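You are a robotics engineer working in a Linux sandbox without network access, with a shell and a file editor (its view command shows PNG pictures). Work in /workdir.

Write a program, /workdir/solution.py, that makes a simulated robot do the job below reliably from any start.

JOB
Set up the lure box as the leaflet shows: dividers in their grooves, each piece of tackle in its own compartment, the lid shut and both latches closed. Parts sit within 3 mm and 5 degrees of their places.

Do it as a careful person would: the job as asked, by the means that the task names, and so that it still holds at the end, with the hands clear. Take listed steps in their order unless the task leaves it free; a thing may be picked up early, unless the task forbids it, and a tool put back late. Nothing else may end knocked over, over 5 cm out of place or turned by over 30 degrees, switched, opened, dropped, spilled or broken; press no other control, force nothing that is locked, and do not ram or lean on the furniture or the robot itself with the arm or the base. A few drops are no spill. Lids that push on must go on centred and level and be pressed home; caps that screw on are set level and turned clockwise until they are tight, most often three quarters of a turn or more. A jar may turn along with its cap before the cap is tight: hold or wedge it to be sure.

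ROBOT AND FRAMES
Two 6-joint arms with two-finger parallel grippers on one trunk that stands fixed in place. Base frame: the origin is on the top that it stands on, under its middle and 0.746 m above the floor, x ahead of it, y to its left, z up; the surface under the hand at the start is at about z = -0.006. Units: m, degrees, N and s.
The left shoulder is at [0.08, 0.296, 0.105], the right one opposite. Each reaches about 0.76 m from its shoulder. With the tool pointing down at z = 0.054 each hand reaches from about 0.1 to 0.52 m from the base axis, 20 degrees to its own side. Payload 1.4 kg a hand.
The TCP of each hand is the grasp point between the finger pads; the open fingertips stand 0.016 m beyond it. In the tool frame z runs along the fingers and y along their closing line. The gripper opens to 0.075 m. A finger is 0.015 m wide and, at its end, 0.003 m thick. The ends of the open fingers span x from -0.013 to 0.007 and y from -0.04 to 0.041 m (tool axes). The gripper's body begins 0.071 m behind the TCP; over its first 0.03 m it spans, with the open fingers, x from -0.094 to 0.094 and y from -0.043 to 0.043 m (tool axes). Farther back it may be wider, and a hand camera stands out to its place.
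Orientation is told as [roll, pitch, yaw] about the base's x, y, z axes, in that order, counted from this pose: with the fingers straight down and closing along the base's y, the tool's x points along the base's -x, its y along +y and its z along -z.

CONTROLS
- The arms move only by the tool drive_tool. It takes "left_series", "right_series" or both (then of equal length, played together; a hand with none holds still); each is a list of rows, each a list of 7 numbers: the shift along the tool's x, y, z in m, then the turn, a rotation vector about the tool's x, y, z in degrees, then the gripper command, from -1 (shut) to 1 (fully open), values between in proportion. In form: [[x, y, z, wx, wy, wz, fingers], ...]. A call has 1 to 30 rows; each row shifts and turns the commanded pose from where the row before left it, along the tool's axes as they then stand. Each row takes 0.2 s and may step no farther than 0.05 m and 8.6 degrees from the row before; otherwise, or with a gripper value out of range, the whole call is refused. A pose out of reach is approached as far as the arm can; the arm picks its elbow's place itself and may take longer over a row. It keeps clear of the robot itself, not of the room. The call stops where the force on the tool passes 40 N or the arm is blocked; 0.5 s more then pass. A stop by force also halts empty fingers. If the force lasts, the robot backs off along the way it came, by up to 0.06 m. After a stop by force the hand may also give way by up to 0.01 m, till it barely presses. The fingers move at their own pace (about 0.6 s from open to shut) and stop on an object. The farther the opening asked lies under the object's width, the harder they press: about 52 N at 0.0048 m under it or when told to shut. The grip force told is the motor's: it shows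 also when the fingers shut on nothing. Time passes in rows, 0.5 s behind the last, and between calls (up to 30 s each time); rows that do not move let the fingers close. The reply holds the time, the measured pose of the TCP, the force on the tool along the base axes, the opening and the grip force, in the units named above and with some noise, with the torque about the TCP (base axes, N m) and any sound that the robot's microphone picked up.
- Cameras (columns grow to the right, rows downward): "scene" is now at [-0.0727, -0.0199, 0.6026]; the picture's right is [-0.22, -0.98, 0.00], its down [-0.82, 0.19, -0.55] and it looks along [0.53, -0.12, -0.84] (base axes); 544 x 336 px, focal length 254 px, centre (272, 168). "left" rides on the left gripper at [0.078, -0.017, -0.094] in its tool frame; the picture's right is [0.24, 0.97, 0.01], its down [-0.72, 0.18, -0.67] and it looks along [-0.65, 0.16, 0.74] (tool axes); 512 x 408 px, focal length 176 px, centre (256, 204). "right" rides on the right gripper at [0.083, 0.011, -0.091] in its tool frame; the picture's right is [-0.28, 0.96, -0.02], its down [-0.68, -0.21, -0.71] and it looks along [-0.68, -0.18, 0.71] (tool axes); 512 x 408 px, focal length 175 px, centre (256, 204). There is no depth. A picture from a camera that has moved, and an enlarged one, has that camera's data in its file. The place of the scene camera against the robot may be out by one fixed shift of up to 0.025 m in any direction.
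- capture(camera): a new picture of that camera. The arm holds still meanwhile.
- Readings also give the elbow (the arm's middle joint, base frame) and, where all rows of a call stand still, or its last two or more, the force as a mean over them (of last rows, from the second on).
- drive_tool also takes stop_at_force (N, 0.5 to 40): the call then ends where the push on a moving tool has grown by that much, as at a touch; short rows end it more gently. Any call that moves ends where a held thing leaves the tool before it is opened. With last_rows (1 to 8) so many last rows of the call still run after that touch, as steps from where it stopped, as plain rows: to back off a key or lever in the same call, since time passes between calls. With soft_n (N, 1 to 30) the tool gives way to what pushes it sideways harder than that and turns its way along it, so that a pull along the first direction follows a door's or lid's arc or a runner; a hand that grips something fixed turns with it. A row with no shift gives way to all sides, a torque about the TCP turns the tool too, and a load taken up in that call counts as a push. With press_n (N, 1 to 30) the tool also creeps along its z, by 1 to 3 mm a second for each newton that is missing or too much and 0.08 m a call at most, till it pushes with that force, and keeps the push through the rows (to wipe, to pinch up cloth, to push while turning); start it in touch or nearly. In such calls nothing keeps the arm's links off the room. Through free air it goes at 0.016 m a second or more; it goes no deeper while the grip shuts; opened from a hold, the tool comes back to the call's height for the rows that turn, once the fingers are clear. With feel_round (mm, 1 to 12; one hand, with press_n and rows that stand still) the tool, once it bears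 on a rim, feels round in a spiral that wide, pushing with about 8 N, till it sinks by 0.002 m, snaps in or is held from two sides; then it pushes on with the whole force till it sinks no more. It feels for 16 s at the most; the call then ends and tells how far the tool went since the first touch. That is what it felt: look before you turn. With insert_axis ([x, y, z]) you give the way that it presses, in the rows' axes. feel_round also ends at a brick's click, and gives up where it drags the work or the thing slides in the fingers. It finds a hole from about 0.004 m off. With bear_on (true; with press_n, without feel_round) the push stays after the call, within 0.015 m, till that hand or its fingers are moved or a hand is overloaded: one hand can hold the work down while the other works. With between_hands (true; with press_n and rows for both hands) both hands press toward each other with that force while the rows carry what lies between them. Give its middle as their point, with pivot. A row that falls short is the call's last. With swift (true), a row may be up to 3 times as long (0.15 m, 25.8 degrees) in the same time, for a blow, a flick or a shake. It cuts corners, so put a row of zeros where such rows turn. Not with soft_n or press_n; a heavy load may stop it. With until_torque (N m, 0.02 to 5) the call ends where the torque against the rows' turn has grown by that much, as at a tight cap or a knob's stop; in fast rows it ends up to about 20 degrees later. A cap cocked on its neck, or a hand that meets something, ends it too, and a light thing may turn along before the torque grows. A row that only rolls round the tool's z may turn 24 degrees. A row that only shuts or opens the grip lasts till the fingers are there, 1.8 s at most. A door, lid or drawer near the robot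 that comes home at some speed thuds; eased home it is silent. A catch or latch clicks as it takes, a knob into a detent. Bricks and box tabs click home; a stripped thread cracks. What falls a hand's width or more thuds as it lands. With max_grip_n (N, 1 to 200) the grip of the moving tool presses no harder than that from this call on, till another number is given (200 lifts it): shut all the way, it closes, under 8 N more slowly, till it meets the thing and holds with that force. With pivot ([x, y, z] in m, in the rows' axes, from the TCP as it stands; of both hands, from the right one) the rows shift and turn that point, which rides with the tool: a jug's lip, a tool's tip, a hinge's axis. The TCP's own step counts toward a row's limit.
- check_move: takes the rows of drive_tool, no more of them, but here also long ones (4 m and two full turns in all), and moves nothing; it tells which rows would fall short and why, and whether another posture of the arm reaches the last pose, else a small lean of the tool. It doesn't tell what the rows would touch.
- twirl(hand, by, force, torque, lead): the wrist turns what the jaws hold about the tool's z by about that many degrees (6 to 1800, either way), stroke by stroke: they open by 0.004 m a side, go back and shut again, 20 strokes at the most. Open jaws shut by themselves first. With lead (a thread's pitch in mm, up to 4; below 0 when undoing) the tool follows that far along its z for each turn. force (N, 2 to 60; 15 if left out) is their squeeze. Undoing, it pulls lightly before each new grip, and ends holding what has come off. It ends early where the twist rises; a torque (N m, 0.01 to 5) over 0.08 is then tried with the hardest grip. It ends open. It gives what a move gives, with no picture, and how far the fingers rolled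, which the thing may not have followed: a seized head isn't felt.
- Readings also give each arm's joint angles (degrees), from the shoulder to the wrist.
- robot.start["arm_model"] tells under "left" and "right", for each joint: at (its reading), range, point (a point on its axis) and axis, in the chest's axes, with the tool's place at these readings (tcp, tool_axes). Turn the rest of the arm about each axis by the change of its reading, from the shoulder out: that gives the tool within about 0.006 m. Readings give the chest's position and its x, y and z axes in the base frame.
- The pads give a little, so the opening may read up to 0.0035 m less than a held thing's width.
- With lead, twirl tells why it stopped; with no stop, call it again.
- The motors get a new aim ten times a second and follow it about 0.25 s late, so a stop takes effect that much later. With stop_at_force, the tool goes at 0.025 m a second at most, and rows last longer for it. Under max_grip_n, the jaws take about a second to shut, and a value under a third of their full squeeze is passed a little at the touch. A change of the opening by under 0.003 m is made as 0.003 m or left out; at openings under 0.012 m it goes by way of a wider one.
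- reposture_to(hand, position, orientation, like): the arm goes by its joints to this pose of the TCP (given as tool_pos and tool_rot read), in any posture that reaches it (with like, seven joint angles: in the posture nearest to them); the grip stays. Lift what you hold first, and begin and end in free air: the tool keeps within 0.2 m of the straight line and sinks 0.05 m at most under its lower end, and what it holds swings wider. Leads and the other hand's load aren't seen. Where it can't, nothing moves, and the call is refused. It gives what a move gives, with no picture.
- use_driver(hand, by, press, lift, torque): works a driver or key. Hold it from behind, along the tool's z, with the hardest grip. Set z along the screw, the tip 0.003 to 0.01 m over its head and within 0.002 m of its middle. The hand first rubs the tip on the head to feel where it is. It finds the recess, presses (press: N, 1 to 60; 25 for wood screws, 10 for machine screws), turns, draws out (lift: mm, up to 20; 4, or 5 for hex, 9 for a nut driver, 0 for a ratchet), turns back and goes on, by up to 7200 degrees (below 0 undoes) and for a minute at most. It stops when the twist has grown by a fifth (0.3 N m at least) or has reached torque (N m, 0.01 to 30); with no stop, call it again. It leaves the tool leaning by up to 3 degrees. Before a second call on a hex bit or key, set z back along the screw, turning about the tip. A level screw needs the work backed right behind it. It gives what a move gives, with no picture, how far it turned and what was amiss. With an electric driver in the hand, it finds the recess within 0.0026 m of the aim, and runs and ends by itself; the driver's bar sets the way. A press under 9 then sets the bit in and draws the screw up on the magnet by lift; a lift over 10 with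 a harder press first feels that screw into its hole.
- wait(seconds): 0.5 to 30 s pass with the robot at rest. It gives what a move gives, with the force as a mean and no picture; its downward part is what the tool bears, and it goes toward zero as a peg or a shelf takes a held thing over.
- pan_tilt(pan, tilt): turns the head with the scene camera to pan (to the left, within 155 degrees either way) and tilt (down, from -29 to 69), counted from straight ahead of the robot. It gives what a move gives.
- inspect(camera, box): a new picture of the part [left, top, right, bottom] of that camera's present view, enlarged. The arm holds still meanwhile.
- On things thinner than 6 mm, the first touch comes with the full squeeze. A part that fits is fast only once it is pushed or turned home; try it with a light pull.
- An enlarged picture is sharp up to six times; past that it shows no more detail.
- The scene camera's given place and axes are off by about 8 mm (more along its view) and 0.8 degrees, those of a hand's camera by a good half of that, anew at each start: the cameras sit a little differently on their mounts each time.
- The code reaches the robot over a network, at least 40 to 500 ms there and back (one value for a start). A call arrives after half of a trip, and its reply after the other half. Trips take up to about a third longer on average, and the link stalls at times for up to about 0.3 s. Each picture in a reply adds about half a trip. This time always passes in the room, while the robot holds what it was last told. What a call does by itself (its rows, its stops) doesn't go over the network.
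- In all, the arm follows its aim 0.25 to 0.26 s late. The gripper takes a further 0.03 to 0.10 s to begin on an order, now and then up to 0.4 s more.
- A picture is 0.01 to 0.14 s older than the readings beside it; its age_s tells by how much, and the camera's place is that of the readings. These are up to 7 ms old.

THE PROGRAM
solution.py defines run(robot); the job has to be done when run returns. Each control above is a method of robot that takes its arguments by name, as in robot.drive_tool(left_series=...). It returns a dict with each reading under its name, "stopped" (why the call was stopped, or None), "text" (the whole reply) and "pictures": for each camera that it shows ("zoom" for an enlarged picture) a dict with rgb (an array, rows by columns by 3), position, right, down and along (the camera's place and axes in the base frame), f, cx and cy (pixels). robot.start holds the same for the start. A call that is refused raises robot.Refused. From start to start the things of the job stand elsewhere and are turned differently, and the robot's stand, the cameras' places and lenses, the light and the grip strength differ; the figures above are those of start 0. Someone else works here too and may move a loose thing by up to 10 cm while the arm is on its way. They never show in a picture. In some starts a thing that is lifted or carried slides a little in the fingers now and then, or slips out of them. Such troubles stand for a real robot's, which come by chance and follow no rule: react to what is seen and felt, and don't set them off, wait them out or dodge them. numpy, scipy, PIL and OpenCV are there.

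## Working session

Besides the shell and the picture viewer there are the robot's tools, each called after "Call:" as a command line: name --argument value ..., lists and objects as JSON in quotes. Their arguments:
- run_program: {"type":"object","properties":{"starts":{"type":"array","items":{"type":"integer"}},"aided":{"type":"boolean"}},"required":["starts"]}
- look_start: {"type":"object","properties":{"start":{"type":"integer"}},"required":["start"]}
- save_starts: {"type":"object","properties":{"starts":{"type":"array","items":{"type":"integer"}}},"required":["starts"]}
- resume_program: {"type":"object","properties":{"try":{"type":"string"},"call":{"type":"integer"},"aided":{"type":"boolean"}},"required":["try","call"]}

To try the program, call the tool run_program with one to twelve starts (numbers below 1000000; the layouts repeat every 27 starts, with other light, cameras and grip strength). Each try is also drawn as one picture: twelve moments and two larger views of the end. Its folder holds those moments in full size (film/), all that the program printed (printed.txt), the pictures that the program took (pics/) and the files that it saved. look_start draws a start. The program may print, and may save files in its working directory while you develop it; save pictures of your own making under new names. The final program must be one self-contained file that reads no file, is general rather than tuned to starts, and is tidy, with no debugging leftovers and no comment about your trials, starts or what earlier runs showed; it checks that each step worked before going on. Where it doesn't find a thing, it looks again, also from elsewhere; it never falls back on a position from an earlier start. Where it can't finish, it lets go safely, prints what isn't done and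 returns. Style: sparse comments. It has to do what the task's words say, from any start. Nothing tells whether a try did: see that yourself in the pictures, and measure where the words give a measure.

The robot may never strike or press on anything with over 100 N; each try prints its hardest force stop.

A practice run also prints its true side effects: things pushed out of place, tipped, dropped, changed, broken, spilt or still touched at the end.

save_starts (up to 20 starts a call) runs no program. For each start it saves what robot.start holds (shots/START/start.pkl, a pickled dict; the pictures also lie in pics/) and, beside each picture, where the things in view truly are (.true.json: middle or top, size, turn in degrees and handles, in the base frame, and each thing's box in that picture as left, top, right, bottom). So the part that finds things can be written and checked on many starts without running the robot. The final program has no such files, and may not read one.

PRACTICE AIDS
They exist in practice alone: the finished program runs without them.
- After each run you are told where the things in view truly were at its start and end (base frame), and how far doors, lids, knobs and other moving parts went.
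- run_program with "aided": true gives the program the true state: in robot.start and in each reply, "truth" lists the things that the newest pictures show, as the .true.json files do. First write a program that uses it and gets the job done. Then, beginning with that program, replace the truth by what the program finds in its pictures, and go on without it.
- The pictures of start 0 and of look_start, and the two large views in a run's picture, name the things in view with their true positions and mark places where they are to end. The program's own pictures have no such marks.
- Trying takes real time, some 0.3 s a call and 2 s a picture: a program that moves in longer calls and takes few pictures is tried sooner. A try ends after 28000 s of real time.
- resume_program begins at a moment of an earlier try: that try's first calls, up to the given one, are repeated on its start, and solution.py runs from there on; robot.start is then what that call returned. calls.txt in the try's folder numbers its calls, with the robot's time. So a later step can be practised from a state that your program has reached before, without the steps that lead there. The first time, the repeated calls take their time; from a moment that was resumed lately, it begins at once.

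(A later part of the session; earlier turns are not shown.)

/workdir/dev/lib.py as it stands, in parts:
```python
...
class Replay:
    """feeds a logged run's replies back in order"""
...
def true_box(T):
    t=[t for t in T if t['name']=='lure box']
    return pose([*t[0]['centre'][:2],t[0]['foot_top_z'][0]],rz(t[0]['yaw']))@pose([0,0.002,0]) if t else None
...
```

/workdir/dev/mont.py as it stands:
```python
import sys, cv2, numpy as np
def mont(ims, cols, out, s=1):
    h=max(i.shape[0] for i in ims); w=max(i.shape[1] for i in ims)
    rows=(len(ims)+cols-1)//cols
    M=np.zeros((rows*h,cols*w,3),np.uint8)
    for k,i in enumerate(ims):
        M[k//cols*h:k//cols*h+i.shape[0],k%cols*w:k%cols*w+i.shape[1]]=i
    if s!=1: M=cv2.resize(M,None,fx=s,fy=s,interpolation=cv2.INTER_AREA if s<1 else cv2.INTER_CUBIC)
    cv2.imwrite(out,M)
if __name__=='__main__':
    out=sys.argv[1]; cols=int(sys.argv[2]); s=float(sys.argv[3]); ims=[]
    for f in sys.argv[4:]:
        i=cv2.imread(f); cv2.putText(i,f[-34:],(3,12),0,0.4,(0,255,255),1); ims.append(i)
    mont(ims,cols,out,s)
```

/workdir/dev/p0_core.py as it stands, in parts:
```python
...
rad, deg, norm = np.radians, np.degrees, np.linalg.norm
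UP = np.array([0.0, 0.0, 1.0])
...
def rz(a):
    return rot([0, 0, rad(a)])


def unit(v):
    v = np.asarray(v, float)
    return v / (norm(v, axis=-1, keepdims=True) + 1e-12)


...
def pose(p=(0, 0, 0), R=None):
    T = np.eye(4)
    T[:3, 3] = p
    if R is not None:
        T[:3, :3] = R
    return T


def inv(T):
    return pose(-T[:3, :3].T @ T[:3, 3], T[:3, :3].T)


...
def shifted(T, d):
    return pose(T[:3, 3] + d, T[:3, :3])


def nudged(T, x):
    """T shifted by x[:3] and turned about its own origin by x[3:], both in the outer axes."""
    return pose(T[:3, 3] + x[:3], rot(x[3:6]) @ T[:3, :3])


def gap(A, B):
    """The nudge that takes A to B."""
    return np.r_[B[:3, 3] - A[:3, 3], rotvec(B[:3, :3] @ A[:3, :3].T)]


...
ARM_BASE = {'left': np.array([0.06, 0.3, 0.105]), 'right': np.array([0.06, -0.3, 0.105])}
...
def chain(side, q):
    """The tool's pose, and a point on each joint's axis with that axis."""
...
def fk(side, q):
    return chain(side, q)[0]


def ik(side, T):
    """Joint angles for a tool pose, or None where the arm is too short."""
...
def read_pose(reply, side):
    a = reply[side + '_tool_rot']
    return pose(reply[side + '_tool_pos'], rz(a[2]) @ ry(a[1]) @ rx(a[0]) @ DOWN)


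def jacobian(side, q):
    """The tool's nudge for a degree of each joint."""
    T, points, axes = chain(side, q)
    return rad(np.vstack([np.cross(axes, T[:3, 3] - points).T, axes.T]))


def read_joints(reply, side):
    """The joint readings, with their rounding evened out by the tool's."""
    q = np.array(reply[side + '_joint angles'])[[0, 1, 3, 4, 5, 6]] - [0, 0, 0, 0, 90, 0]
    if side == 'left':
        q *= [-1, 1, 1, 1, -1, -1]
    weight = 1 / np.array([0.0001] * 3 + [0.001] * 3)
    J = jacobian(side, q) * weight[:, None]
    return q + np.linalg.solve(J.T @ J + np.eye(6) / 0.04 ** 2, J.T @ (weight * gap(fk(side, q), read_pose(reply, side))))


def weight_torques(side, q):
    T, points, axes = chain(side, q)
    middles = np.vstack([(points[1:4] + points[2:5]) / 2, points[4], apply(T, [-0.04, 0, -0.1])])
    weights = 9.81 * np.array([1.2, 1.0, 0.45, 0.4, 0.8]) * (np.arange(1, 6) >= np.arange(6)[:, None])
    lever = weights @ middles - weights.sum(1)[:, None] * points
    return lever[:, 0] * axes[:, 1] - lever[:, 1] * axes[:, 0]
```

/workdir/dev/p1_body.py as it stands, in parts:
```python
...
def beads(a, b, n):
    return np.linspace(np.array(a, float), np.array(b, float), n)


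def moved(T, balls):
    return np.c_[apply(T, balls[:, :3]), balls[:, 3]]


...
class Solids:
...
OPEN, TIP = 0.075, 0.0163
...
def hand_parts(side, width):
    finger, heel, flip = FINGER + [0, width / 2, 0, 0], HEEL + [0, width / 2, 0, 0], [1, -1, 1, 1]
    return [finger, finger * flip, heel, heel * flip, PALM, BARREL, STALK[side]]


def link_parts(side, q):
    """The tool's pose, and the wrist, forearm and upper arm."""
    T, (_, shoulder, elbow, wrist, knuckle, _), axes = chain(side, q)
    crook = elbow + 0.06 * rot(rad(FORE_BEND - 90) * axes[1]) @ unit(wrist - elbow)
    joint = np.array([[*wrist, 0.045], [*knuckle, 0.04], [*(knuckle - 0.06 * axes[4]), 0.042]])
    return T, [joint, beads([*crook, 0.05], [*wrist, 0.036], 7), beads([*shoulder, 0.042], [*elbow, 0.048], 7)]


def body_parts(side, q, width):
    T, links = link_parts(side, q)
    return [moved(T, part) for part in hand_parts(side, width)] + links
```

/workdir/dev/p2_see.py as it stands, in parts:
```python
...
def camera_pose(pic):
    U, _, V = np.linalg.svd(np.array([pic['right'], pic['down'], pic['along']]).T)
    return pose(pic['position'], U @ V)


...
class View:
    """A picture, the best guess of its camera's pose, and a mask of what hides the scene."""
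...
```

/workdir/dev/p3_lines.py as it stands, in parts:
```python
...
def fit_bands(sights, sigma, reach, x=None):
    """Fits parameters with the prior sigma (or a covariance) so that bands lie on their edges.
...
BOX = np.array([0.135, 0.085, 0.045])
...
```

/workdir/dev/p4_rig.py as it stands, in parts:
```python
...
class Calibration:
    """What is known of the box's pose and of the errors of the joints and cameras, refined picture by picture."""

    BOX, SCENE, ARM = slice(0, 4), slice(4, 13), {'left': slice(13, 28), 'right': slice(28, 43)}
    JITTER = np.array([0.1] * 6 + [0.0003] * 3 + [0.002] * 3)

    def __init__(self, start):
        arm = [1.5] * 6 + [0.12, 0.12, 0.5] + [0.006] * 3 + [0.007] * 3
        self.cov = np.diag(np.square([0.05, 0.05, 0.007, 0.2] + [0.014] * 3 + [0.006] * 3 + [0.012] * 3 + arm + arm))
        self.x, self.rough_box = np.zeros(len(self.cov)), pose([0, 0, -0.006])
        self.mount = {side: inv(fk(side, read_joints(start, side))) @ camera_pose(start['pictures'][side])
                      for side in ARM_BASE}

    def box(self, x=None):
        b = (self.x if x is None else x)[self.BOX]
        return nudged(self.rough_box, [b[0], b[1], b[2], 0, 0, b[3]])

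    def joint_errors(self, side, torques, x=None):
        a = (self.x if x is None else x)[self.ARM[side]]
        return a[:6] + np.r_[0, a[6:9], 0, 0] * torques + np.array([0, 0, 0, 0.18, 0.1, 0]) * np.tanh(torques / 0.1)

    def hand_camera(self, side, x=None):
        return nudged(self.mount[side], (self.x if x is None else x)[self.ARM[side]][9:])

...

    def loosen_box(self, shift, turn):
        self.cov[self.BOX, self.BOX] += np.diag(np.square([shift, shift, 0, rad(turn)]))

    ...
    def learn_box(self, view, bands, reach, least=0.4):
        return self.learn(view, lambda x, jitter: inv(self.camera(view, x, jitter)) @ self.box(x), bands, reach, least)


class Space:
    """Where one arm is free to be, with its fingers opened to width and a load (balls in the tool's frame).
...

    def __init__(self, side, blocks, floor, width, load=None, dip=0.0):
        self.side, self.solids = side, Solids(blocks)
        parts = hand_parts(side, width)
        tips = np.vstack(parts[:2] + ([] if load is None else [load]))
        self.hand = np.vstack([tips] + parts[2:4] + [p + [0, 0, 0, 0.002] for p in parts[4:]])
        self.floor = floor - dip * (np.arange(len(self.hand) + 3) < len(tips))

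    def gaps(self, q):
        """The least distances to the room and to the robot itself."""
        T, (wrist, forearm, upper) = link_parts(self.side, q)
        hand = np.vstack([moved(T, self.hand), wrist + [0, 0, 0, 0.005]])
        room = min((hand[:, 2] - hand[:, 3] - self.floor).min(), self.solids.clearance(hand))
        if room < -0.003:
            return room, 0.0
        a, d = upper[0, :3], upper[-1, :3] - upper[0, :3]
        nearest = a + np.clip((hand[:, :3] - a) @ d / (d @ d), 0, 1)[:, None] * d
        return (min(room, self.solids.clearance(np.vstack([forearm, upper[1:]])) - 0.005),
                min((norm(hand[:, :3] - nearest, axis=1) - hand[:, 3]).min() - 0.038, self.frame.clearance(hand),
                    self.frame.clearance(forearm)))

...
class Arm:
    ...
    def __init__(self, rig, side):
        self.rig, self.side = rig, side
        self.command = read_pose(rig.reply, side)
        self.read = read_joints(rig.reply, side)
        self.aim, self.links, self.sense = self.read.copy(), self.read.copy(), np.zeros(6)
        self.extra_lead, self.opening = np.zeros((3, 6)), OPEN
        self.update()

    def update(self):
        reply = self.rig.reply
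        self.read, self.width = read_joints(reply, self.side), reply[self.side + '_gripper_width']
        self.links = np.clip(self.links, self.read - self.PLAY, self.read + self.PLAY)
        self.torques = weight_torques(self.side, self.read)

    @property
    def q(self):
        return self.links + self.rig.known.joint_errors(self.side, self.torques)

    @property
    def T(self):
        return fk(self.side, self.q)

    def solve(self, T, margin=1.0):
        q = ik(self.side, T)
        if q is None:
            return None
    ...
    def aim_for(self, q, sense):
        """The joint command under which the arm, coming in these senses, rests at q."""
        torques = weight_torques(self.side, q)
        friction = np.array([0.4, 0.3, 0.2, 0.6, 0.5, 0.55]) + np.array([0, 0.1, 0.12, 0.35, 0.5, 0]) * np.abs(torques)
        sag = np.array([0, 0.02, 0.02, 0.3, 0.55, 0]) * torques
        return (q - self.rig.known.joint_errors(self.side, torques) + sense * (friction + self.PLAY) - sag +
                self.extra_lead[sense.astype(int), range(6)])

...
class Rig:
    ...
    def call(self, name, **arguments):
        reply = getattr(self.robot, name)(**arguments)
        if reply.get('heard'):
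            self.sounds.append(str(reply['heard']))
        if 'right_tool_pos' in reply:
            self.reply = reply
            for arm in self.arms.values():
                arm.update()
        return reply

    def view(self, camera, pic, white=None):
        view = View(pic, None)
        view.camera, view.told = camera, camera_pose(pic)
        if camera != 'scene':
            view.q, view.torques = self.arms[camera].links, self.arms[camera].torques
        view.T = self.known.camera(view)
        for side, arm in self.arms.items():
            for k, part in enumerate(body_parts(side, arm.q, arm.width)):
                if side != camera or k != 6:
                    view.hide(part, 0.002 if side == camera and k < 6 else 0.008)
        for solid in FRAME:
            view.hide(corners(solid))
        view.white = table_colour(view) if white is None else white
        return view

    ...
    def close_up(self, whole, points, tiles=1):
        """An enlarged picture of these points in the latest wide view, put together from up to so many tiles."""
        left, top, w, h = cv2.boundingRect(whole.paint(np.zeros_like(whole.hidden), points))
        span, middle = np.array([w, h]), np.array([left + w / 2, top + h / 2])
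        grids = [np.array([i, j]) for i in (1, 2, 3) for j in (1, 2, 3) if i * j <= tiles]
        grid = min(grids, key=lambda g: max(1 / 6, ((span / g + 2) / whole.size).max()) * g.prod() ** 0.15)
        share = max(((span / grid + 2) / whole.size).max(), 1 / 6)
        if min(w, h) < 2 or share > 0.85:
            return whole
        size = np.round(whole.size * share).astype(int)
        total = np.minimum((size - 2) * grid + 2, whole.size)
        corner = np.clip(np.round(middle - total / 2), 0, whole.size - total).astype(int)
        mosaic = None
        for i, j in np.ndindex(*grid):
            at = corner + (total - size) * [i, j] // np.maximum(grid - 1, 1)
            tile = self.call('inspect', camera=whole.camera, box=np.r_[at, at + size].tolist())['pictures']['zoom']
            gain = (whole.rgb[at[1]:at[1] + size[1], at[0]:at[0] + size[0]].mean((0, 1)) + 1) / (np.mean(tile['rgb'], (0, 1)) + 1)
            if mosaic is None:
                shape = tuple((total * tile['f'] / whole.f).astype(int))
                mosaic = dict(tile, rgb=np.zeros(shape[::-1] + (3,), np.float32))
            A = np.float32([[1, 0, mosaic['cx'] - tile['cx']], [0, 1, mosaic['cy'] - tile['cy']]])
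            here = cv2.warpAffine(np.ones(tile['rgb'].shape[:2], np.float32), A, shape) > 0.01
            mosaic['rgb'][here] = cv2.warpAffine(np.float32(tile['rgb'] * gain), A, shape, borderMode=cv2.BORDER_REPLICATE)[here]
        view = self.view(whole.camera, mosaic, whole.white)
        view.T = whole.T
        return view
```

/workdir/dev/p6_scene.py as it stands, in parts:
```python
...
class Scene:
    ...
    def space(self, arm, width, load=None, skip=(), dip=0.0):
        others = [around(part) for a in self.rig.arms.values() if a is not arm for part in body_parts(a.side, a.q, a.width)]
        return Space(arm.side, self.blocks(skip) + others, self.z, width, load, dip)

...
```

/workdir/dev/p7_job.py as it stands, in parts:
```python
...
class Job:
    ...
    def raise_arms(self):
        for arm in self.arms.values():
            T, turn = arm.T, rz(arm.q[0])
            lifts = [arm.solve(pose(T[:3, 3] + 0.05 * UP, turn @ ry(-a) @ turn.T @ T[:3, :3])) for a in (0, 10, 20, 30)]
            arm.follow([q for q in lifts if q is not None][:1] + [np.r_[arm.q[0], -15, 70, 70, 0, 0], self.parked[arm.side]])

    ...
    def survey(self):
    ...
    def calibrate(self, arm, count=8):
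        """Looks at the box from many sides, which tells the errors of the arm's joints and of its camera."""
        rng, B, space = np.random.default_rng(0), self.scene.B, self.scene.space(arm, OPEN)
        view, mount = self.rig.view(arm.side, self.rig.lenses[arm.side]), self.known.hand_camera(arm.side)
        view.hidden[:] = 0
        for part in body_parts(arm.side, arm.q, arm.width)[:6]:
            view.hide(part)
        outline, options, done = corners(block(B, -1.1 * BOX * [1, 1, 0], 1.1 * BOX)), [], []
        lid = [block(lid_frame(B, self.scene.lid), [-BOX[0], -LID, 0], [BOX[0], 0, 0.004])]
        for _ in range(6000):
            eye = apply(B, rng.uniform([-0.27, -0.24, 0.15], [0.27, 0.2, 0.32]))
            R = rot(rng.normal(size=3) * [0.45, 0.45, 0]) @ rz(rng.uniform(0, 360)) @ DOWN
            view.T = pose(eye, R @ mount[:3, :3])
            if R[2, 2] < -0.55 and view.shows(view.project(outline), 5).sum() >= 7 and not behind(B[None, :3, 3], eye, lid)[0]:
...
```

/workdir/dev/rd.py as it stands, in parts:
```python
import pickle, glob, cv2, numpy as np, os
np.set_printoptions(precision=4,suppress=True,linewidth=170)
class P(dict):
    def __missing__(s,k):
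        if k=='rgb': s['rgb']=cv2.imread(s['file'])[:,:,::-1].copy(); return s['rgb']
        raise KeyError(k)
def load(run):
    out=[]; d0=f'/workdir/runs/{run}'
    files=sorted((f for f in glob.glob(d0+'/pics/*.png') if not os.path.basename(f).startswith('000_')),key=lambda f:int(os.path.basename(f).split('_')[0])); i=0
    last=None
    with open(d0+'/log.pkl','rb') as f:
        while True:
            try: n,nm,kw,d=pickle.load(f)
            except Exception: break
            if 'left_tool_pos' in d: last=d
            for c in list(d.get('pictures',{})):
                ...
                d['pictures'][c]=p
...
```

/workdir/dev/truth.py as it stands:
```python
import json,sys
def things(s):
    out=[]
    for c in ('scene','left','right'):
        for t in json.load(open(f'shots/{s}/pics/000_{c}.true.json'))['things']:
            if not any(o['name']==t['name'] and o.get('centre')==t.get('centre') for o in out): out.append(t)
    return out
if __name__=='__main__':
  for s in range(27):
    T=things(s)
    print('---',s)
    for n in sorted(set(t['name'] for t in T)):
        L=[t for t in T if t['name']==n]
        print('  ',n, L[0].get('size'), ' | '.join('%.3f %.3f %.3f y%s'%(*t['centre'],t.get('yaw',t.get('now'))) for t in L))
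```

Call:
run_program --starts '[113,114,119]'

```text
start 113: the program ran to its end; ended at 94 s after 74 calls; force stops 0; side effects: none; picture: runs/022_start113/film.png
truly, at the start (base frame, m): lure box middle [0.278, 0.109, 0.013], turned 99.0 degrees; divider middle [0.441, -0.135, 0.016], turned -4.0 degrees; divider middle [0.475, -0.137, 0.016], turned -4.0 degrees; divider middle [0.509, -0.14, 0.016], turned -4.0 degrees; divider middle [0.542, -0.142, 0.016], turned -4.0 degrees; divider middle [0.576, -0.145, 0.016], turned -4.0 degrees; divider middle [0.61, -0.148, 0.016], turned -4.0 degrees; round bobber middle [0.717, -0.149, 0.008], turned -128.0 degrees; split shot tub middle [0.428, -0.041, 0.005], turned 84.0 degrees; round bobber middle [0.219, -0.198, 0.008], turned 117.0 degrees; swivel tub middle [0.117, -0.18, 0.005], turned -101.0 degrees; leader spool middle [0.37, -0.236, 0.0], turned 12.0 degrees; small crankbait middle [0.006, 0.134, 0.0], turned -82.0 degrees; small crankbait middle [0.293, -0.129, 0.0], turned -16.0 degrees; small crankbait middle [0.105, -0.105, 0.0], turned 99.0 degrees; right lure box latch middle [0.368, 0.199, 0.019], turned to 70.0 degrees (shut 0.0, open 70.0)
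truly, at the end (base frame, m): lure box middle [0.278, 0.109, 0.013], turned 99.0 degrees; split shot tub middle [0.428, -0.041, 0.005], turned 84.0 degrees; small crankbait middle [0.006, 0.134, 0.0], turned -82.0 degrees; small crankbait middle [0.105, -0.105, 0.0], turned 99.0 degrees; lure box lid middle [0.133, 0.086, 0.102], turned to 130.0 degrees (shut 0.0, open 130.0); left lure box latch middle [0.391, 0.051, 0.019], turned to 70.0 degrees (shut 0.0, open 70.0); right lure box latch middle [0.368, 0.199, 0.019], turned to 70.0 degrees (shut 0.0, open 70.0)
truly, parts that move: right lure box latch turns from 0 (shut) to 70 (open) degrees: 70 at the start, 70 to 70 on the way, 70 at the end; lure box lid turns from 0 (shut) to 130 (open) degrees: 130 at the start, 130 to 130 on the way, 130 at the end; left lure box latch turns from 0 (shut) to 70 (open) degrees: 70 at the start, 70 to 70 on the way, 70 at the end

start 114: the program ran to its end; ended at 219 s after 147 calls; force stops 0; side effects: none; picture: runs/022_start114/film.png
truly, at the start (base frame, m): lure box middle [0.347, -0.108, 0.018], turned -54.0 degrees; divider middle [0.31, -0.347, 0.021], turned -42.0 degrees; divider middle [0.342, -0.362, 0.021], turned -43.0 degrees; divider middle [0.369, -0.384, 0.021], turned -42.0 degrees; divider middle [0.386, -0.415, 0.021], turned -42.0 degrees; divider middle [0.412, -0.438, 0.021], turned -42.0 degrees; divider middle [0.437, -0.461, 0.021], turned -42.0 degrees; split shot tub middle [0.268, -0.313, 0.009], turned -9.0 degrees; round bobber middle [0.491, -0.284, 0.012], turned -109.0 degrees; swivel tub middle [0.584, -0.21, 0.009], turned -110.0 degrees; leader spool middle [0.203, -0.239, 0.004], turned -19.0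 degrees; small crankbait middle [0.181, -0.008, 0.004], turned -124.0 degrees; small crankbait middle [0.11, 0.08, 0.004], turned -49.0 degrees; small crankbait middle [0.161, 0.169, 0.004], turned 133.0 degrees; right lure box latch middle [0.307, -0.228, 0.023], turned to 70.0 degrees (shut 0.0, open 70.0); divider block middle [0.373, -0.403, 0.004], turned -42.0 degrees
truly, at the end (base frame, m): lure box middle [0.347, -0.108, 0.018], turned -54.0 degrees; split shot tub middle [0.268, -0.313, 0.009], turned -9.0 degrees; round bobber middle [0.491, -0.284, 0.012], turned -109.0 degrees; swivel tub middle [0.584, -0.21, 0.009], turned -110.0 degrees; leader spool middle [0.203, -0.239, 0.004], turned -19.0 degrees; small crankbait middle [0.181, -0.008, 0.004], turned -124.0 degrees; small crankbait middle [0.161, 0.169, 0.004], turned 133.0 degrees; right lure box latch middle [0.307, -0.228, 0.023], turned to 70.0 degrees (shut 0.0, open 70.0); left lure box latch middle [0.22, -0.106, 0.023], turned to 70.0 degrees (shut 0.0, open 70.0); lure box lid middle [0.466, -0.022, 0.106], turned to 130.0 degrees (shut 0.0, open 130.0)
truly, parts that move: right lure box latch turns from 0 (shut) to 70 (open) degrees: 70 at the start, 70 to 70 on the way, 70 at the end; lure box lid turns from 0 (shut) to 130 (open) degrees: 130 at the start, 130 to 130 on the way, 130 at the end; left lure box latch turns from 0 (shut) to 70 (open) degrees: 70 at the start, 70 to 70 on the way, 70 at the end

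start 119: the program ran to its end; ended at 191 s after 145 calls; force stops 0; side effects: none; picture: runs/022_start119/film.png
truly, at the start (base frame, m): lure box middle [0.436, -0.202, 0.018], turned -4.0 degrees; divider middle [0.316, -0.39, 0.021], turned -133.0 degrees; divider middle [0.293, -0.415, 0.021], turned -133.0 degrees; divider middle [0.27, -0.44, 0.021], turned -133.0 degrees; divider middle [0.246, -0.464, 0.021], turned -133.0 degrees; divider middle [0.223, -0.489, 0.021], turned -133.0 degrees; divider middle [0.2, -0.514, 0.021], turned -133.0 degrees; round bobber middle [0.192, -0.647, 0.013], turned -99.0 degrees; split shot tub middle [0.129, -0.4, 0.01], turned 152.0 degrees; round bobber middle [0.195, -0.082, 0.013], turned 99.0 degrees; swivel tub middle [0.339, -0.47, 0.01], turned -171.0 degrees; leader spool middle [0.427, -0.427, 0.005], turned 111.0 degrees; small crankbait middle [0.39, -0.025, 0.005], turned 112.0 degrees; small crankbait middle [0.318, 0.001, 0.005], turned -76.0 degrees; small crankbait middle [0.278, 0.074, 0.005], turned -115.0 degrees; lead weight middle [0.388, 0.344, 0.007], turned -108.0 degrees
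truly, at the end (base frame, m): lure box middle [0.436, -0.202, 0.018], turned -4.0 degrees; round bobber middle [0.195, -0.082, 0.013], turned 99.0 degrees; leader spool middle [0.427, -0.427, 0.005], turned 111.0 degrees; small crankbait middle [0.39, -0.025, 0.005], turned 112.0 degrees; small crankbait middle [0.318, 0.001, 0.005], turned -76.0 degrees; left lure box latch middle [0.354, -0.298, 0.024], turned to 70.0 degrees (shut 0.0, open 70.0); lure box lid middle [0.447, -0.055, 0.107], turned to 130.0 degrees (shut 0.0, open 130.0); right lure box latch middle [0.503, -0.309, 0.024], turned to 70.0 degrees (shut 0.0, open 70.0); slotted block middle [0.359, 0.274, 0.005], turned -70.0 degrees
truly, parts that move: left lure box latch turns from 0 (shut) to 70 (open) degrees: 70 at the start, 70 to 70 on the way, 70 at the end; right lure box latch turns from 0 (shut) to 70 (open) degrees: 70 at the start, 70 to 70 on the way, 70 at the end; lure box lid turns from 0 (shut) to 130 (open) degrees: 130 at the start, 130 to 130 on the way, 130 at the end
```

```bash
cd /workdir; cat > dev/g5.py <<'E'
import sys; sys.path.insert(0,'/workdir/dev')
from lib import *
import time,io,contextlib
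D={}
for run,cnt in (('022_start113',40),('022_start114',40),('022_start119',40),('021_start108',8)):
    n=int(run[9:]); job=Job(Replay(run)); sc=job.scene; K=job.known; V=[]
    old=K.learn_box
    def lb(view,*a,**k):
        q=old(view,*a,**k)
        if view.camera=='right':
            view.sense=job.arms['right'].sense.copy(); view.read=job.arms['right'].read.copy(); view.aim=job.arms['right'].aim.copy(); V.append(view)
        return q
    K.learn_box=lb; Bt=true_box(truth.things(n))
    with contextlib.redirect_stdout(io.StringIO()):
        job.raise_arms(); job.survey(); job.calibrate(job.arms['right'],cnt)
    M=[]
    for v in V:
        T0=inv(sc.B)@v.T
        x,cov,q=fit_bands([(v,lambda y:inv(nudged(T0,y)),box_bands)],[.01]*3+[.03]*3,0.006)
        if q>.42: M.append(dict(m=nudged(T0,x),cov=cov,q=v.read,sense=v.sense,tau=v.torques,quality=q,aim=v.aim))
    print(n,len(V),len(M),(gap(Bt,sc.B)*1e3).round(1),np.median([np.sqrt(np.diag(m['cov'])) for m in M],0)*1e3)
    D[n]=dict(M=M,Bt=Bt,mount=K.mount['right'])
pickle.dump(D,open('/workdir/dev/armcal2.pkl','wb'))
E
python3 dev/g5.py
cat > dev/g6.py <<'E'
import sys; sys.path.insert(0,'/workdir/dev')
from lib import *
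D=pickle.load(open('/workdir/dev/armcal2.pkl','rb'))
def cols(m,d):
    q=m['q']; T,P,A=chain('right',q); C=T@d['mount']; c=C[:3,3]
    def turn(p,a): return rad(np.r_[np.cross(a,c-p),a])
    def shift(a): return np.r_[a,0,0,0]*1e-3
    J=[turn(p,a) for p,a in zip(P,A)]; Bc=d['Bt'][:3,3]; R=T[:3,:3]
    L=[unit(P[2]-P[1]),unit(P[3]-P[2]),unit(P[4]-P[3])]
    o={}
    o['off']=(J,1.5); o['mount']=([shift(a) for a in R.T],6); o['mrot']=([turn(c,a) for a in R.T],.5)
    o['box']=([shift(a) for a in np.eye(3)]+[turn(Bc,UP)],.4)
    o['boxfree']=([shift(a) for a in np.eye(3)],20)
    o['play']=([j*s for j,s in zip(J,m['sense'])],.2)
    o['flex']=([J[k]*m['tau'][k]/s for k,s in ((1,5),(2,4),(3,1),(4,1),(5,.3))],.6)
    o['gsign']=([J[k]*np.tanh(m['tau'][k]/.1) for k in (1,3,4,5)],.3)
    o['len']=([shift(a) for a in L],4)
    o['scale']=([j*x/100 for j,x in zip(J,q-[0,0,100,60,0,0])],1.5)
    o['ecc']=([j*f(rad(x)) for j,x in zip(J,q) for f in (np.sin,np.cos)],.7)
    o['ecc2']=([j*f(2*rad(x)) for j,x in zip(J,q) for f in (np.sin,np.cos)],.4)
    o['basetilt']=([turn(P[0],a) for a in np.eye(3)[:2]],1)
    out=rz(q[0])[:,0]
    o['axes']=([turn(P[1],out),turn(P[2],L[0]),turn(P[2],np.cross(L[0],A[1])),turn(P[3],L[1]),turn(P[3],np.cross(L[1],A[1])),turn(P[4],L[2]),turn(P[4],np.cross(A[4],A[5]))],.7)
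    o['effort']=([j*e for j,e in zip(J,m['aim']-q)],.3)
    return o,gap(C,d['Bt']@m['m'])
def solve(d,names,jit=0.08,verbose=False):
    A=[];b=[]
    for m in d['M']:
        o,r=cols(m,d); Rb=np.kron(np.eye(2),d['Bt'][:3,:3]); J=np.array(o['off'][0]).T
        W=np.linalg.inv(np.linalg.cholesky(Rb@m['cov']@Rb.T+np.diag([.0002]*3+[.0005]*3)**2+jit**2*J@J.T))
        A.append(W@np.hstack([np.array(o[k][0]).T*o[k][1] for k in names])); b.append(W@r)
    A=np.vstack(A); b=np.concatenate(b); H=A.T@A+np.eye(A.shape[1]); x=np.linalg.solve(H,A.T@b); chi=((A@x-b)**2).sum()+x@x
    if verbose:
        i=0; sd=np.sqrt(np.diag(np.linalg.inv(H)))
        for k in names: n=len(o[k][0]); print('     ',k,(x[i:i+n]*o[k][1]).round(2),'+-',(sd[i:i+n]*o[k][1]).round(2)); i+=n
    return chi,chi+np.linalg.slogdet(H)[1]
if __name__=='__main__':
  for n,d in D.items():
    names=['off','mount','mrot','box']; print(n,len(d['M'])*6,np.round(solve(d,names)))
    rest=['boxfree','play','flex','gsign','len','scale','ecc','ecc2','basetilt','axes','effort']
    for it in range(5):
        r=sorted((round(solve(d,names+[k])[1]),k) for k in rest); print('  ',r[:5]); names.append(r[0][1]); rest.remove(r[0][1])
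    print(solve(d,names,verbose=True))
E
python3 dev/g6.py
```

```text
113 17 17 [ 9.   2.  -1.2  0.   0.   8.7] [0.373  0.4955 0.5312 1.9344 1.4958 0.8664]
114 41 40 [12.3  6.4  1.6  0.   0.   1.3] [0.5505 0.4236 0.5129 1.7333 1.6041 1.1182]
119 40 40 [ 1.5  1.5  1.1  0.   0.  -4.4] [0.3746 0.4067 0.4607 1.6276 1.3351 0.736 ]
108 8 8 [-2.3  2.5  2.3  0.   0.  11. ] [0.4928 0.4735 0.4468 1.974  1.6152 0.9152]
113 102 [562. 645.]
   [(409, 'effort'), (419, 'play'), (460, 'ecc'), (490, 'scale'), (536, 'ecc2')]
   [(360, 'basetilt'), (370, 'ecc2'), (379, 'boxfree'), (383, 'ecc'), (395, 'play')]
   [(318, 'boxfree'), (354, 'ecc2'), (354, 'gsign'), (356, 'ecc'), (356, 'len')]
   [(304, 'play'), (308, 'gsign'), (311, 'axes'), (316, 'flex'), (316, 'len')]
   [(293, 'gsign'), (299, 'len'), (300, 'flex'), (306, 'axes'), (324, 'ecc')]
      off [ 0.01  0.69  0.04 -2.9   0.05  1.85] +- [0.39 0.37 0.27 0.22 0.1  0.47]
      mount [-0.9   4.93  0.11] +- [0.25 1.08 0.64]
      mrot [-0.07 -0.39  0.13] +- [0.04 0.05 0.47]
      box [-0.   -0.    0.   -0.02] +- [0.4  0.4  0.4  0.38]
      effort [ 0.11 -0.11 -0.04  0.03 -0.01  0.39] +- [0.11 0.08 0.1  0.08 0.12 0.1 ]
      basetilt [-0.1  -0.86] +- [0.17 0.14]
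      boxfree [-9.61 -2.09  1.55] +- [2.8  1.66 1.16]
      play [-0.22  0.09 -0.    0.04 -0.01  0.01] +- [0.04 0.08 0.09 0.06 0.11 0.12]
      gsign [0.03 0.22 0.02 0.46] +- [0.29 0.06 0.07 0.24]
(np.float64(141.81849869339175), np.float64(293.2018756318778))
114 240 [2577. 2672.]
   [(1598, 'effort'), (1752, 'boxfree'), (1779, 'play'), (2035, 'ecc'), (2102, 'scale')]
   [(720, 'boxfree'), (1404, 'len'), (1442, 'flex'), (1465, 'ecc'), (1465, 'scale')]
   [(645, 'play'), (659, 'basetilt'), (683, 'scale'), (684, 'ecc'), (694, 'ecc2')]
   [(587, 'basetilt'), (634, 'flex'), (634, 'gsign'), (639, 'scale'), (645, 'ecc')]
   [(559, 'gsign'), (576, 'flex'), (582, 'scale'), (585, 'ecc'), (587, 'len')]
      off [ 0.18 -0.03 -0.56 -2.26 -0.96  1.96] +- [0.39 0.09 0.13 0.12 0.04 0.47]
      mount [-3.82  1.51  0.09] +- [0.18 1.04 0.33]
      mrot [-0.15  0.28  0.19] +- [0.02 0.02 0.47]
      box [-0.   -0.   -0.    0.01] +- [0.4  0.4  0.4  0.38]
      effort [0.14 0.08 0.05 0.18 0.34 0.52] +- [0.05 0.07 0.06 0.05 0.06 0.04]
      boxfree [-11.35  -6.4   -2.06] +- [1.37 1.99 0.66]
      play [-0.23 -0.03 -0.04 -0.07 -0.15 -0.08] +- [0.03 0.05 0.06 0.04 0.05 0.05]
      basetilt [ 0.   -0.54] +- [0.05 0.06]
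      gsign [ 0.27  0.08  0.08 -0.02] +- [0.05 0.03 0.04 0.17]
(np.float64(369.6530836647293), np.float64(559.2213993621577))
119 240 [576. 672.]
   [(523, 'basetilt'), (545, 'play'), (568, 'effort'), (591, 'scale'), (602, 'ecc')]
   [(381, 'play'), (437, 'effort'), (471, 'scale'), (478, 'ecc'), (482, 'gsign')]
   [(332, 'gsign'), (342, 'flex'), (370, 'boxfree'), (371, 'effort'), (393, 'len')]
   [(327, 'effort'), (333, 'flex'), (338, 'boxfree'), (345, 'len'), (349, 'scale')]
   [(323, 'flex'), (333, 'boxfree'), (340, 'len'), (343, 'scale'), (348, 'ecc')]
      off [-0.16  0.29  0.49 -0.62  0.18 -0.32] +- [0.06 0.29 0.36 0.1  0.04 0.47]
      mount [-6.   -3.82  7.7 ] +- [0.17 1.04 0.33]
      mrot [0.37 0.1  0.01] +- [0.02 0.02 0.47]
      box [-0.59 -0.23 -0.28  0.5 ] +- [0.25 0.39 0.33 0.07]
      basetilt [ 0.04 -1.06] +- [0.05 0.08]
      play [-0.19  0.01 -0.06 -0.11 -0.2  -0.11] +- [0.02 0.04 0.06 0.06 0.07 0.06]
      gsign [0.05 0.14 0.07 0.15] +- [0.28 0.05 0.05 0.2 ]
      effort [ 0.06 -0.06  0.04  0.16  0.21  0.22] +- [0.06 0.06 0.06 0.07 0.08 0.05]
      flex [0.15 0.05 0.22 0.52 0.2 ] +- [0.05 0.24 0.1  0.29 0.52]
(np.float64(144.07715777883362), np.float64(323.21747608703606))
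108 48 [119. 195.]
   [(140, 'basetilt'), (162, 'effort'), (163, 'play'), (167, 'axes'), (194, 'ecc')]
   [(133, 'effort'), (133, 'play'), (139, 'gsign'), (140, 'flex'), (147, 'axes')]
   [(129, 'gsign'), (133, 'play'), (136, 'flex'), (140, 'len'), (143, 'boxfree')]
   [(131, 'play'), (133, 'flex'), (137, 'len'), (142, 'boxfree'), (147, 'axes')]
   [(135, 'flex'), (139, 'len'), (144, 'boxfree'), (148, 'scale'), (149, 'axes')]
      off [-0.58  0.4   0.19  0.22 -0.56  0.7 ] +- [0.09 0.37 0.72 0.21 0.11 0.47]
      mount [-2.09  1.45 -0.98] +- [0.3  1.07 0.9 ]
      mrot [ 0.36 -0.39  0.05] +- [0.06 0.07 0.47]
      box [-0.05 -0.08 -0.09  0.12] +- [0.37 0.38 0.39 0.1 ]
      basetilt [ 0.11 -0.99] +- [0.19 0.22]
      effort [-0.15 -0.02  0.05 -0.02 -0.03  0.27] +- [0.23 0.19 0.15 0.15 0.2  0.12]
      gsign [0.02 0.03 0.25 0.16] +- [0.29 0.11 0.11 0.28]
      play [-0.15  0.02 -0.11  0.02 -0.05 -0.08] +- [0.09 0.15 0.15 0.14 0.14 0.12]
      flex [0.17 0.1  0.09 0.15 0.22] +- [0.18 0.46 0.26 0.51 0.58]
(np.float64(15.576073815221237), np.float64(134.93205465286732))
```

```bash
cd /workdir; cat > dev/g7.py <<'E'
import sys; sys.path.insert(0,'/workdir/dev')
from lib import *
for run in ('022_start114','022_start119'):
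    L=load(run); s=L[0][3]; mount=inv(fk('right',read_joints(s,'right')))@camera_pose(s['pictures']['right']); k=0
    for n,nm,kw,d in L:
        if nm=='drive_tool': last=d; rows=len(kw.get('right_series',[]))
        if nm in('capture','inspect') and kw['camera']=='right':
            p=list(d['pictures'].values())[0]; q=ik('right',camera_pose(p)@inv(mount)); k+=1
            if k<15: print(nm,rows,'right_tool_pos' in d,(q-read_joints(last,'right')).round(2),d.get('time_s'),last['time_s'])
    print(list(d.keys()))
D=pickle.load(open('dev/armcal2.pkl','rb'))
for n in (114,119):
    print(np.array([m['aim']-m['q'] for m in D[n]['M'][:10]]).round(2))
E
python3 dev/g7.py
```

```text
capture 22 False [ 0.07 -0.12  0.09 -0.24 -0.18  0.44] None 29.0
inspect 22 False [ 0.08 -0.12  0.09 -0.27 -0.21  0.52] None 29.0
capture 11 False [-0.11 -0.19  0.03  0.01 -0.02 -0.43] None 40.3
inspect 11 False [-0.08 -0.18  0.03  0.01  0.02 -0.45] None 40.3
capture 12 False [-0.01  0.01  0.01  0.15 -0.11  0.47] None 44.5
inspect 12 False [-0.01  0.01  0.    0.16 -0.12  0.6 ] None 44.5
capture 18 False [ 0.15 -0.03  0.06 -0.16 -0.18  0.25] None 49.8
inspect 18 False [ 0.15 -0.02  0.06 -0.18 -0.23  0.25] None 49.8
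capture 6 False [ 0.04 -0.05 -0.   -0.35  0.05  0.31] None 52.7
inspect 6 False [ 0.13 -0.07  0.01 -0.44  0.05  0.43] None 52.7
capture 27 False [-0.01  0.06 -0.02  0.2   0.15 -0.54] None 60.0
inspect 27 False [-0.02  0.05 -0.02  0.25  0.16 -0.66] None 60.0
capture 8 False [-0.04  0.03 -0.    0.    0.05 -0.06] None 63.3
inspect 8 False [-0.04  0.03 -0.    0.    0.05 -0.06] None 63.3
['stopped', 'text', 'taken', 'pictures']
capture 19 False [ 0.02 -0.06  0.02  0.08  0.02  0.08] None 22.7
inspect 19 False [ 0.02 -0.09 -0.    0.08  0.02  0.08] None 22.7
capture 21 False [ 0.02 -0.01 -0.08  0.    0.03 -0.06] None 27.9
inspect 21 False [ 0.02 -0.01 -0.07  0.02  0.11 -0.13] None 27.9
capture 8 False [-0.03  0.01 -0.03  0.22 -0.18  0.09] None 37.3
inspect 8 False [-0.07  0.04 -0.06  0.23 -0.25  0.17] None 37.3
capture 4 False [-0.09 -0.08 -0.05  0.06 -0.09 -0.17] None 45.6
inspect 4 False [-0.11 -0.14  0.01  0.01 -0.1  -0.37] None 45.6
capture 7 False [-0.01 -0.01 -0.14  0.27  0.07  0.25] None 48.0
inspect 7 False [-0.03 -0.04 -0.12  0.52  0.17  0.45] None 48.0
capture 19 False [ 0.03  0.03 -0.07  0.15 -0.02  0.32] None 52.9
inspect 19 False [ 0.02  0.   -0.01  0.12 -0.03  0.53] None 52.9
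capture 22 False [-0.03 -0.01 -0.1   0.04 -0.11 -0.2 ] None 58.2
inspect 22 False [-0.04 -0.03 -0.08  0.05 -0.12 -0.41] None 58.2
['stopped', 'text', 'taken', 'pictures']
[[-0.11 -0.73  1.03 -1.26  0.79 -1.49]
 [-0.44  0.94 -1.4   0.88 -0.9   1.19]
 [-0.85 -0.44  1.01 -1.03 -1.36  0.59]
 [ 0.74  0.24  1.12 -1.81 -0.33  1.3 ]
 [-0.79  0.19 -0.89  0.63  0.36 -1.16]
 [ 0.26  0.92 -1.59 -0.25 -0.63 -0.55]
 [ 0.35 -0.61  0.88 -0.97  0.63  1.15]
 [ 0.51 -0.24  1.17 -1.43  0.94 -0.79]
 [-1.02  0.99  0.51 -0.78 -1.51  0.08]
 [-0.25  1.12 -1.36  1.27  0.99  0.44]]
[[-0.43 -0.94  0.78 -0.51 -1.02 -1.23]
 [ 0.03  0.89 -1.2   1.12  1.31 -0.85]
 [-0.23  1.31 -1.43  1.19 -1.4   0.69]
 [ 0.41 -0.29  0.74 -1.16  0.85 -1.05]
 [ 0.12  0.84 -1.54  1.6   1.17  1.23]
 [ 0.22 -0.69  0.53 -0.68  0.64  1.18]
 [ 0.   -0.78  0.6   0.73  0.57 -1.65]
 [-0.06  1.26 -1.89  1.15 -1.11  1.11]
 [ 0.39 -0.6   0.84 -0.78  0.88  1.66]
 [-0.37  0.53 -1.15  0.96  0.55 -1.4 ]]
```

```bash
cd /workdir
python3 - <<'E'
import re
p='/workdir/dev/p0_core.py'; s=open(p).read()
s=s.replace('''def read_joints(reply, side):
    """The joint readings, with their rounding evened out by the tool's."""
    q = np.array(reply[side + '_joint angles'])[[0, 1, 3, 4, 5, 6]] - [0, 0, 0, 0, 90, 0]
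    if side == 'left':
        q *= [-1, 1, 1, 1, -1, -1]
    weight = 1 / np.array([0.0001] * 3 + [0.001] * 3)
    J = jacobian(side, q) * weight[:, None]
    return q + np.linalg.solve(J.T @ J + np.eye(6) / 0.04 ** 2, J.T @ (weight * gap(fk(side, q), read_pose(reply, side))))
''','''def joints_near(side, q, T, doubt):
    """Joint angles within about doubt of q that fit the tool's reading T."""
    weight = 1 / np.array([0.0001] * 3 + [0.001] * 3)
    J = jacobian(side, q) * weight[:, None]
    return q + np.linalg.solve(J.T @ J + np.eye(6) / doubt ** 2, J.T @ (weight * gap(fk(side, q), T)))


def read_joints(reply, side):
    q = np.array(reply[side + '_joint angles'])[[0, 1, 3, 4, 5, 6]] - [0, 0, 0, 0, 90, 0]
    if side == 'left':
        q *= [-1, 1, 1, 1, -1, -1]
    return joints_near(side, q, read_pose(reply, side), 0.04)
''')
open(p,'w').write(s)
p='/workdir/dev/p1_body.py'; s=open(p).read()
s=s.replace("def link_parts(side, q):","def link_parts(side, q, stand):").replace("    return T, [joint, beads([*crook, 0.05], [*wrist, 0.036], 7), beads([*shoulder, 0.042], [*elbow, 0.048], 7)]",
"    parts = [joint, beads([*crook, 0.05], [*wrist, 0.036], 7), beads([*shoulder, 0.042], [*elbow, 0.048], 7)]\n    return stand @ T, [moved(stand, part) for part in parts]")
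s=s[:s.index("\n\ndef body_parts")]
open(p,'w').write(s)
p='/workdir/dev/p4_rig.py'; s=open(p).read()
a=s.index("    BOX, SCENE, ARM ="); b=s.index("    def box(self")
s=s[:a]+'''    BOX, SCENE, ARM = slice(0, 4), slice(4, 13), {'left': slice(13, 33), 'right': slice(33, 53)}
    JITTER = np.array([0.08] * 6 + [0.0003] * 3 + [0.0015] * 3)

    def __init__(self, start):
        arm = [1.5] * 6 + [0.04, 0.06, 0.3] + [0.006] * 3 + [0.007] * 3 + [0.02] * 3 + [0.003, 0.006]
        self.cov = np.diag(np.square([0.05, 0.05, 0.007, 0.2] + [0.014] * 3 + [0.006] * 3 + [0.012] * 3 + arm + arm))
        self.x, self.rough_box = np.zeros(len(self.cov)), pose([0, 0, -0.006])
        self.mount = {side: inv(fk(side, read_joints(start, side))) @ camera_pose(start['pictures'][side])
                      for side in ARM_BASE}
        # Amid the work the errors nearly cancel at the fingertips.
        for side, turn in (('left', -20), ('right', 20)):
            q = np.array([turn, 10.0, 95, 75, 0, 0])
            tips = np.array([self.tool(side, q, x)[:3, 3] for x in np.eye(len(self.x) + 1, len(self.x)) * 1e-6])
            J = (tips[:-1] - tips[-1]).T / 1e-6
            self.cov -= self.cov @ J.T @ np.linalg.inv(J @ self.cov @ J.T + np.eye(3) * 0.004 ** 2) @ J @ self.cov

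'''+s[b:]
a=s.index("    def hand_camera"); b=s.index("    def loosen_box")
s=s[:a]+'''    def stand(self, side, x=None):
        """How the arm truly stands against its nominal place."""
        a = (self.x if x is None else x)[self.ARM[side]]
        return nudged(pose(ARM_BASE[side]), [*a[15:19], a[19] - 0.015, 0]) @ pose(-ARM_BASE[side])

    def tool(self, side, q, x=None):
        return self.stand(side, x) @ fk(side, q + self.joint_errors(side, weight_torques(side, q), x))

    def hand_camera(self, side, x=None):
        return nudged(self.mount[side], (self.x if x is None else x)[self.ARM[side]][9:15])

    def camera(self, view, x=None, jitter=np.zeros(12)):
        x = self.x if x is None else x
        if view.camera == 'scene':
            s = x[self.SCENE]
            return nudged(shifted(view.told, s[:3]) @ nudged(pose(), s[3:]), jitter[6:])
        return nudged(self.tool(view.camera, view.q + jitter[:6], x) @ self.hand_camera(view.camera, x), jitter[6:])

'''+s[b:]
s=s.replace('''    def __init__(self, side, blocks, floor, width, load=None, dip=0.0):
        self.side, self.solids = side, Solids(blocks)
        parts = hand_parts(side, width)''','''    def __init__(self, arm, blocks, floor, width, load=None, dip=0.0):
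        self.side, self.stand, self.solids = arm.side, arm.stand, Solids(blocks)
        parts = hand_parts(arm.side, width)''')
s=s.replace("link_parts(self.side, q)\n        hand","link_parts(self.side, q, self.stand)\n        hand")
s=s.replace('''    def update(self):
        reply = self.rig.reply
        self.read, self.width = read_joints(reply, self.side), reply[self.side + '_gripper_width']
        self.links = np.clip(self.links, self.read - self.PLAY, self.read + self.PLAY)
        self.torques = weight_torques(self.side, self.read)

    @property
    def q(self):
        return self.links + self.rig.known.joint_errors(self.side, self.torques)

    @property
    def T(self):
        return fk(self.side, self.q)

    def solve(self, T, margin=1.0):
        q = ik(self.side, T)
''','''    def update(self, read):
        self.read, self.width = read, self.rig.reply[self.side + '_gripper_width']
        self.links = np.clip(self.links, read - self.PLAY, read + self.PLAY)

    @property
    def q(self):
        return self.links + self.rig.known.joint_errors(self.side, weight_torques(self.side, self.links))

    @property
    def stand(self):
        return self.rig.known.stand(self.side)

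    @property
    def T(self):
        return self.tool(self.q)

    def tool(self, q):
        return self.stand @ fk(self.side, q)

    def parts(self):
        T, links = link_parts(self.side, self.q, self.stand)
        return [moved(T, part) for part in hand_parts(self.side, self.width)] + links

    def solve(self, T, margin=1.0):
        q = ik(self.side, inv(self.stand) @ T)
''')
s=s.replace("        self.update()\n\n    def update","        self.update(self.read)\n\n    def update").replace("                arm.update()","                arm.update(read_joints(reply, arm.side))")
s=s.replace('''            view.q, view.torques = self.arms[camera].links, self.arms[camera].torques
''','''            arm = self.arms[camera]
            arm.update(joints_near(camera, arm.read, view.told @ inv(self.known.mount[camera]), 0.5))
            view.q = arm.links
''').replace("enumerate(body_parts(side, arm.q, arm.width))","enumerate(arm.parts())").replace("        view.T = whole.T\n","        view.T = whole.T @ inv(whole.told) @ view.told\n")
s=s.replace("        self.extra_lead, self.opening = np.zeros((3, 6)), OPEN\n","        self.opening = OPEN\n").replace('''        return (q - self.rig.known.joint_errors(self.side, torques) + sense * (friction + self.PLAY) - sag +
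                self.extra_lead[sense.astype(int), range(6)])''','''        return q - self.rig.known.joint_errors(self.side, torques) + sense * (friction + self.PLAY) - sag''')
open(p,'w').write(s)
p='/workdir/dev/p6_scene.py'; s=open(p).read()
s=s.replace("body_parts(a.side, a.q, a.width)","a.parts()").replace("Space(arm.side,","Space(arm,")
open(p,'w').write(s)
p='/workdir/dev/p7_job.py'; s=open(p).read()
s=s.replace("body_parts(arm.side, arm.q, arm.width)","arm.parts()")
s=s.replace('''        view, mount = self.rig.view(arm.side, self.rig.lenses[arm.side]), self.known.hand_camera(arm.side)
        view.hidden[:] = 0
''','''        mount = self.known.hand_camera(arm.side)
        view = View(self.rig.lenses[arm.side], arm.T @ mount)
''')
open(p,'w').write(s)
E
cat >> dev/lib.py <<'E'

def calibrated_job(run,count=8):
    """survey by replay, then feed the logged hand close-ups of the box to the filter"""
    import io,contextlib
    R=Replay(run); job=Job(R); rig=job.rig; k=0; job.cal_views=[]
    with contextlib.redirect_stdout(io.StringIO()):
        while R.L[R.i+1][1]=='drive_tool': rig.call('drive_tool')
        job.survey()
    while k<count and R.i+1<len(R.L):
        n,nm,kw,d=R.L[R.i+1]; rig.call(nm,**kw)
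        if kw.get('camera')=='right':
            v=rig.view('right',list(d['pictures'].values())[0]); job.cal_views.append(v)
            if R.L[R.i+1][1]!='inspect': k+=job.known.learn_box(v,box_bands,(0.025,0.015,0.012,0.008)[min(k,3)])>0.4
    job.overview.T=job.known.camera(job.overview)
    return job
E
cat > dev/g2.py <<'E'
import sys; sys.path.insert(0,'/workdir/dev')
from lib import *
for run in ('021_start108','021_start113','021_start114','021_start119','022_start113','022_start114','022_start119'):
    job=calibrated_job(run); n=int(run[9:]); sc=job.scene; Bt=true_box(truth.things(n)); x=job.known.x; sd=np.sqrt(np.diag(job.known.cov))
    print(run,(gap(Bt,sc.B)*[1e3,1e3,1e3,57,57,57]).round(1),'sd',(sd[:4]*1e3).round(1),x[33:42].round(2),(x[42:]*1e3).round(1))
    if run[2]=='2':
        R=job.rig.robot; E=[]
        while R.i+2<len(R.L):
            n,nm,kw,d=R.L[R.i+1]; job.rig.call(nm,**kw)
            if kw.get('camera')=='right' and R.L[R.i+1][1]!='inspect':
                v=job.rig.view('right',list(d['pictures'].values())[0]); T0=v.T; K=copy.deepcopy(job.known); m=inv(K.hand_camera('right'))
                if K.learn_box(v,box_bands,.008)>.4: E.append(gap(inv(sc.B)@T0@m,inv(K.box())@v.T@m)*[1e3,1e3,1e3,57,57,57])
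        print('   held-out TCP rms',np.sqrt(np.mean(np.square(E),0)).round(2),'max',np.abs(E).max(0).round(2))
E
python3 dev/g2.py
```

```text
021_start108 [-0.4  1.5  2.7  0.   0.   0.7] sd [ 4.1  3.9  3.4 10.4] [ 0.25  0.32  0.08  0.2  -0.66  0.77  0.02  0.01  0.07] [-1.9  1.3 -1.7  7.4 -7.7  0.5  3.  -3.3  1.4 -1.7  1.9]
021_start113 [-1.  -3.3  3.7  0.   0.  -0. ] sd [ 4.9  3.8  3.4 10.3] [-0.07  0.36 -0.26 -2.61  0.19  1.82  0.04 -0.    0.11] [ -0.3   4.8  -0.6  -1.5  -5.    1.3 -11.4  -4.5   3.1  -1.4   2.3]
021_start114 [ 1.8 -1.8  1.9  0.   0.  -0.1] sd [ 3.9  3.9  3.4 10.4] [ 0.15  0.02 -0.23 -2.48 -1.03  2.02  0.04 -0.01 -0.09] [-3.8  1.4  1.3 -1.5  5.   2.  -9.2 -8.5  1.1  0.3  1.5]
021_start119 [ 0.6  1.9  2.   0.   0.  -0.3] sd [ 3.8  4.1  3.4 10.3] [ 0.1   0.31  0.7  -0.92  0.21 -0.37  0.02  0.    0.17] [-6.4 -4.   7.3  5.6  2.5 -0.2 -0.1 -0.2  2.4  0.2 -0.4]
022_start113 [-0.9 -3.   3.   0.   0.  -0. ] sd [ 4.9  3.8  3.4 10.3] [-0.03  0.44 -0.17 -2.8   0.19  1.87  0.04 -0.    0.13] [ -0.5   4.8   0.2  -1.6  -5.    1.4 -11.6  -4.9   4.1  -1.4   1.9]
   held-out TCP rms [0.34 0.23 0.28 0.07 0.09 0.08] max [0.57 0.31 0.48 0.12 0.21 0.15]
022_start114 [ 1.9 -1.5  1.4  0.   0.  -0.1] sd [ 3.9  3.9  3.4 10.4] [ 0.17  0.02 -0.16 -2.45 -0.99  2.09  0.05 -0.04  0.11] [-3.7  1.3  1.8 -1.9  5.7  1.4 -9.6 -8.7  1.3 -0.5  2.2]
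   held-out TCP rms [0.59 0.67 0.5  0.12 0.08 0.08] max [1.47 1.22 1.15 0.41 0.2  0.32]
022_start119 [ 0.6  1.9  2.   0.   0.  -0.3] sd [ 3.8  4.1  3.4 10.4] [ 0.11  0.22  0.66 -0.78  0.21 -0.33  0.02 -0.01  0.12] [-6.5 -4.1  7.2  5.7  2.7 -0.1  0.1 -0.2  1.9  0.4  0.7]
   held-out TCP rms [0.44 0.52 0.32 0.1  0.11 0.16] max [1.4  1.18 0.8  0.23 0.3  0.38]
```

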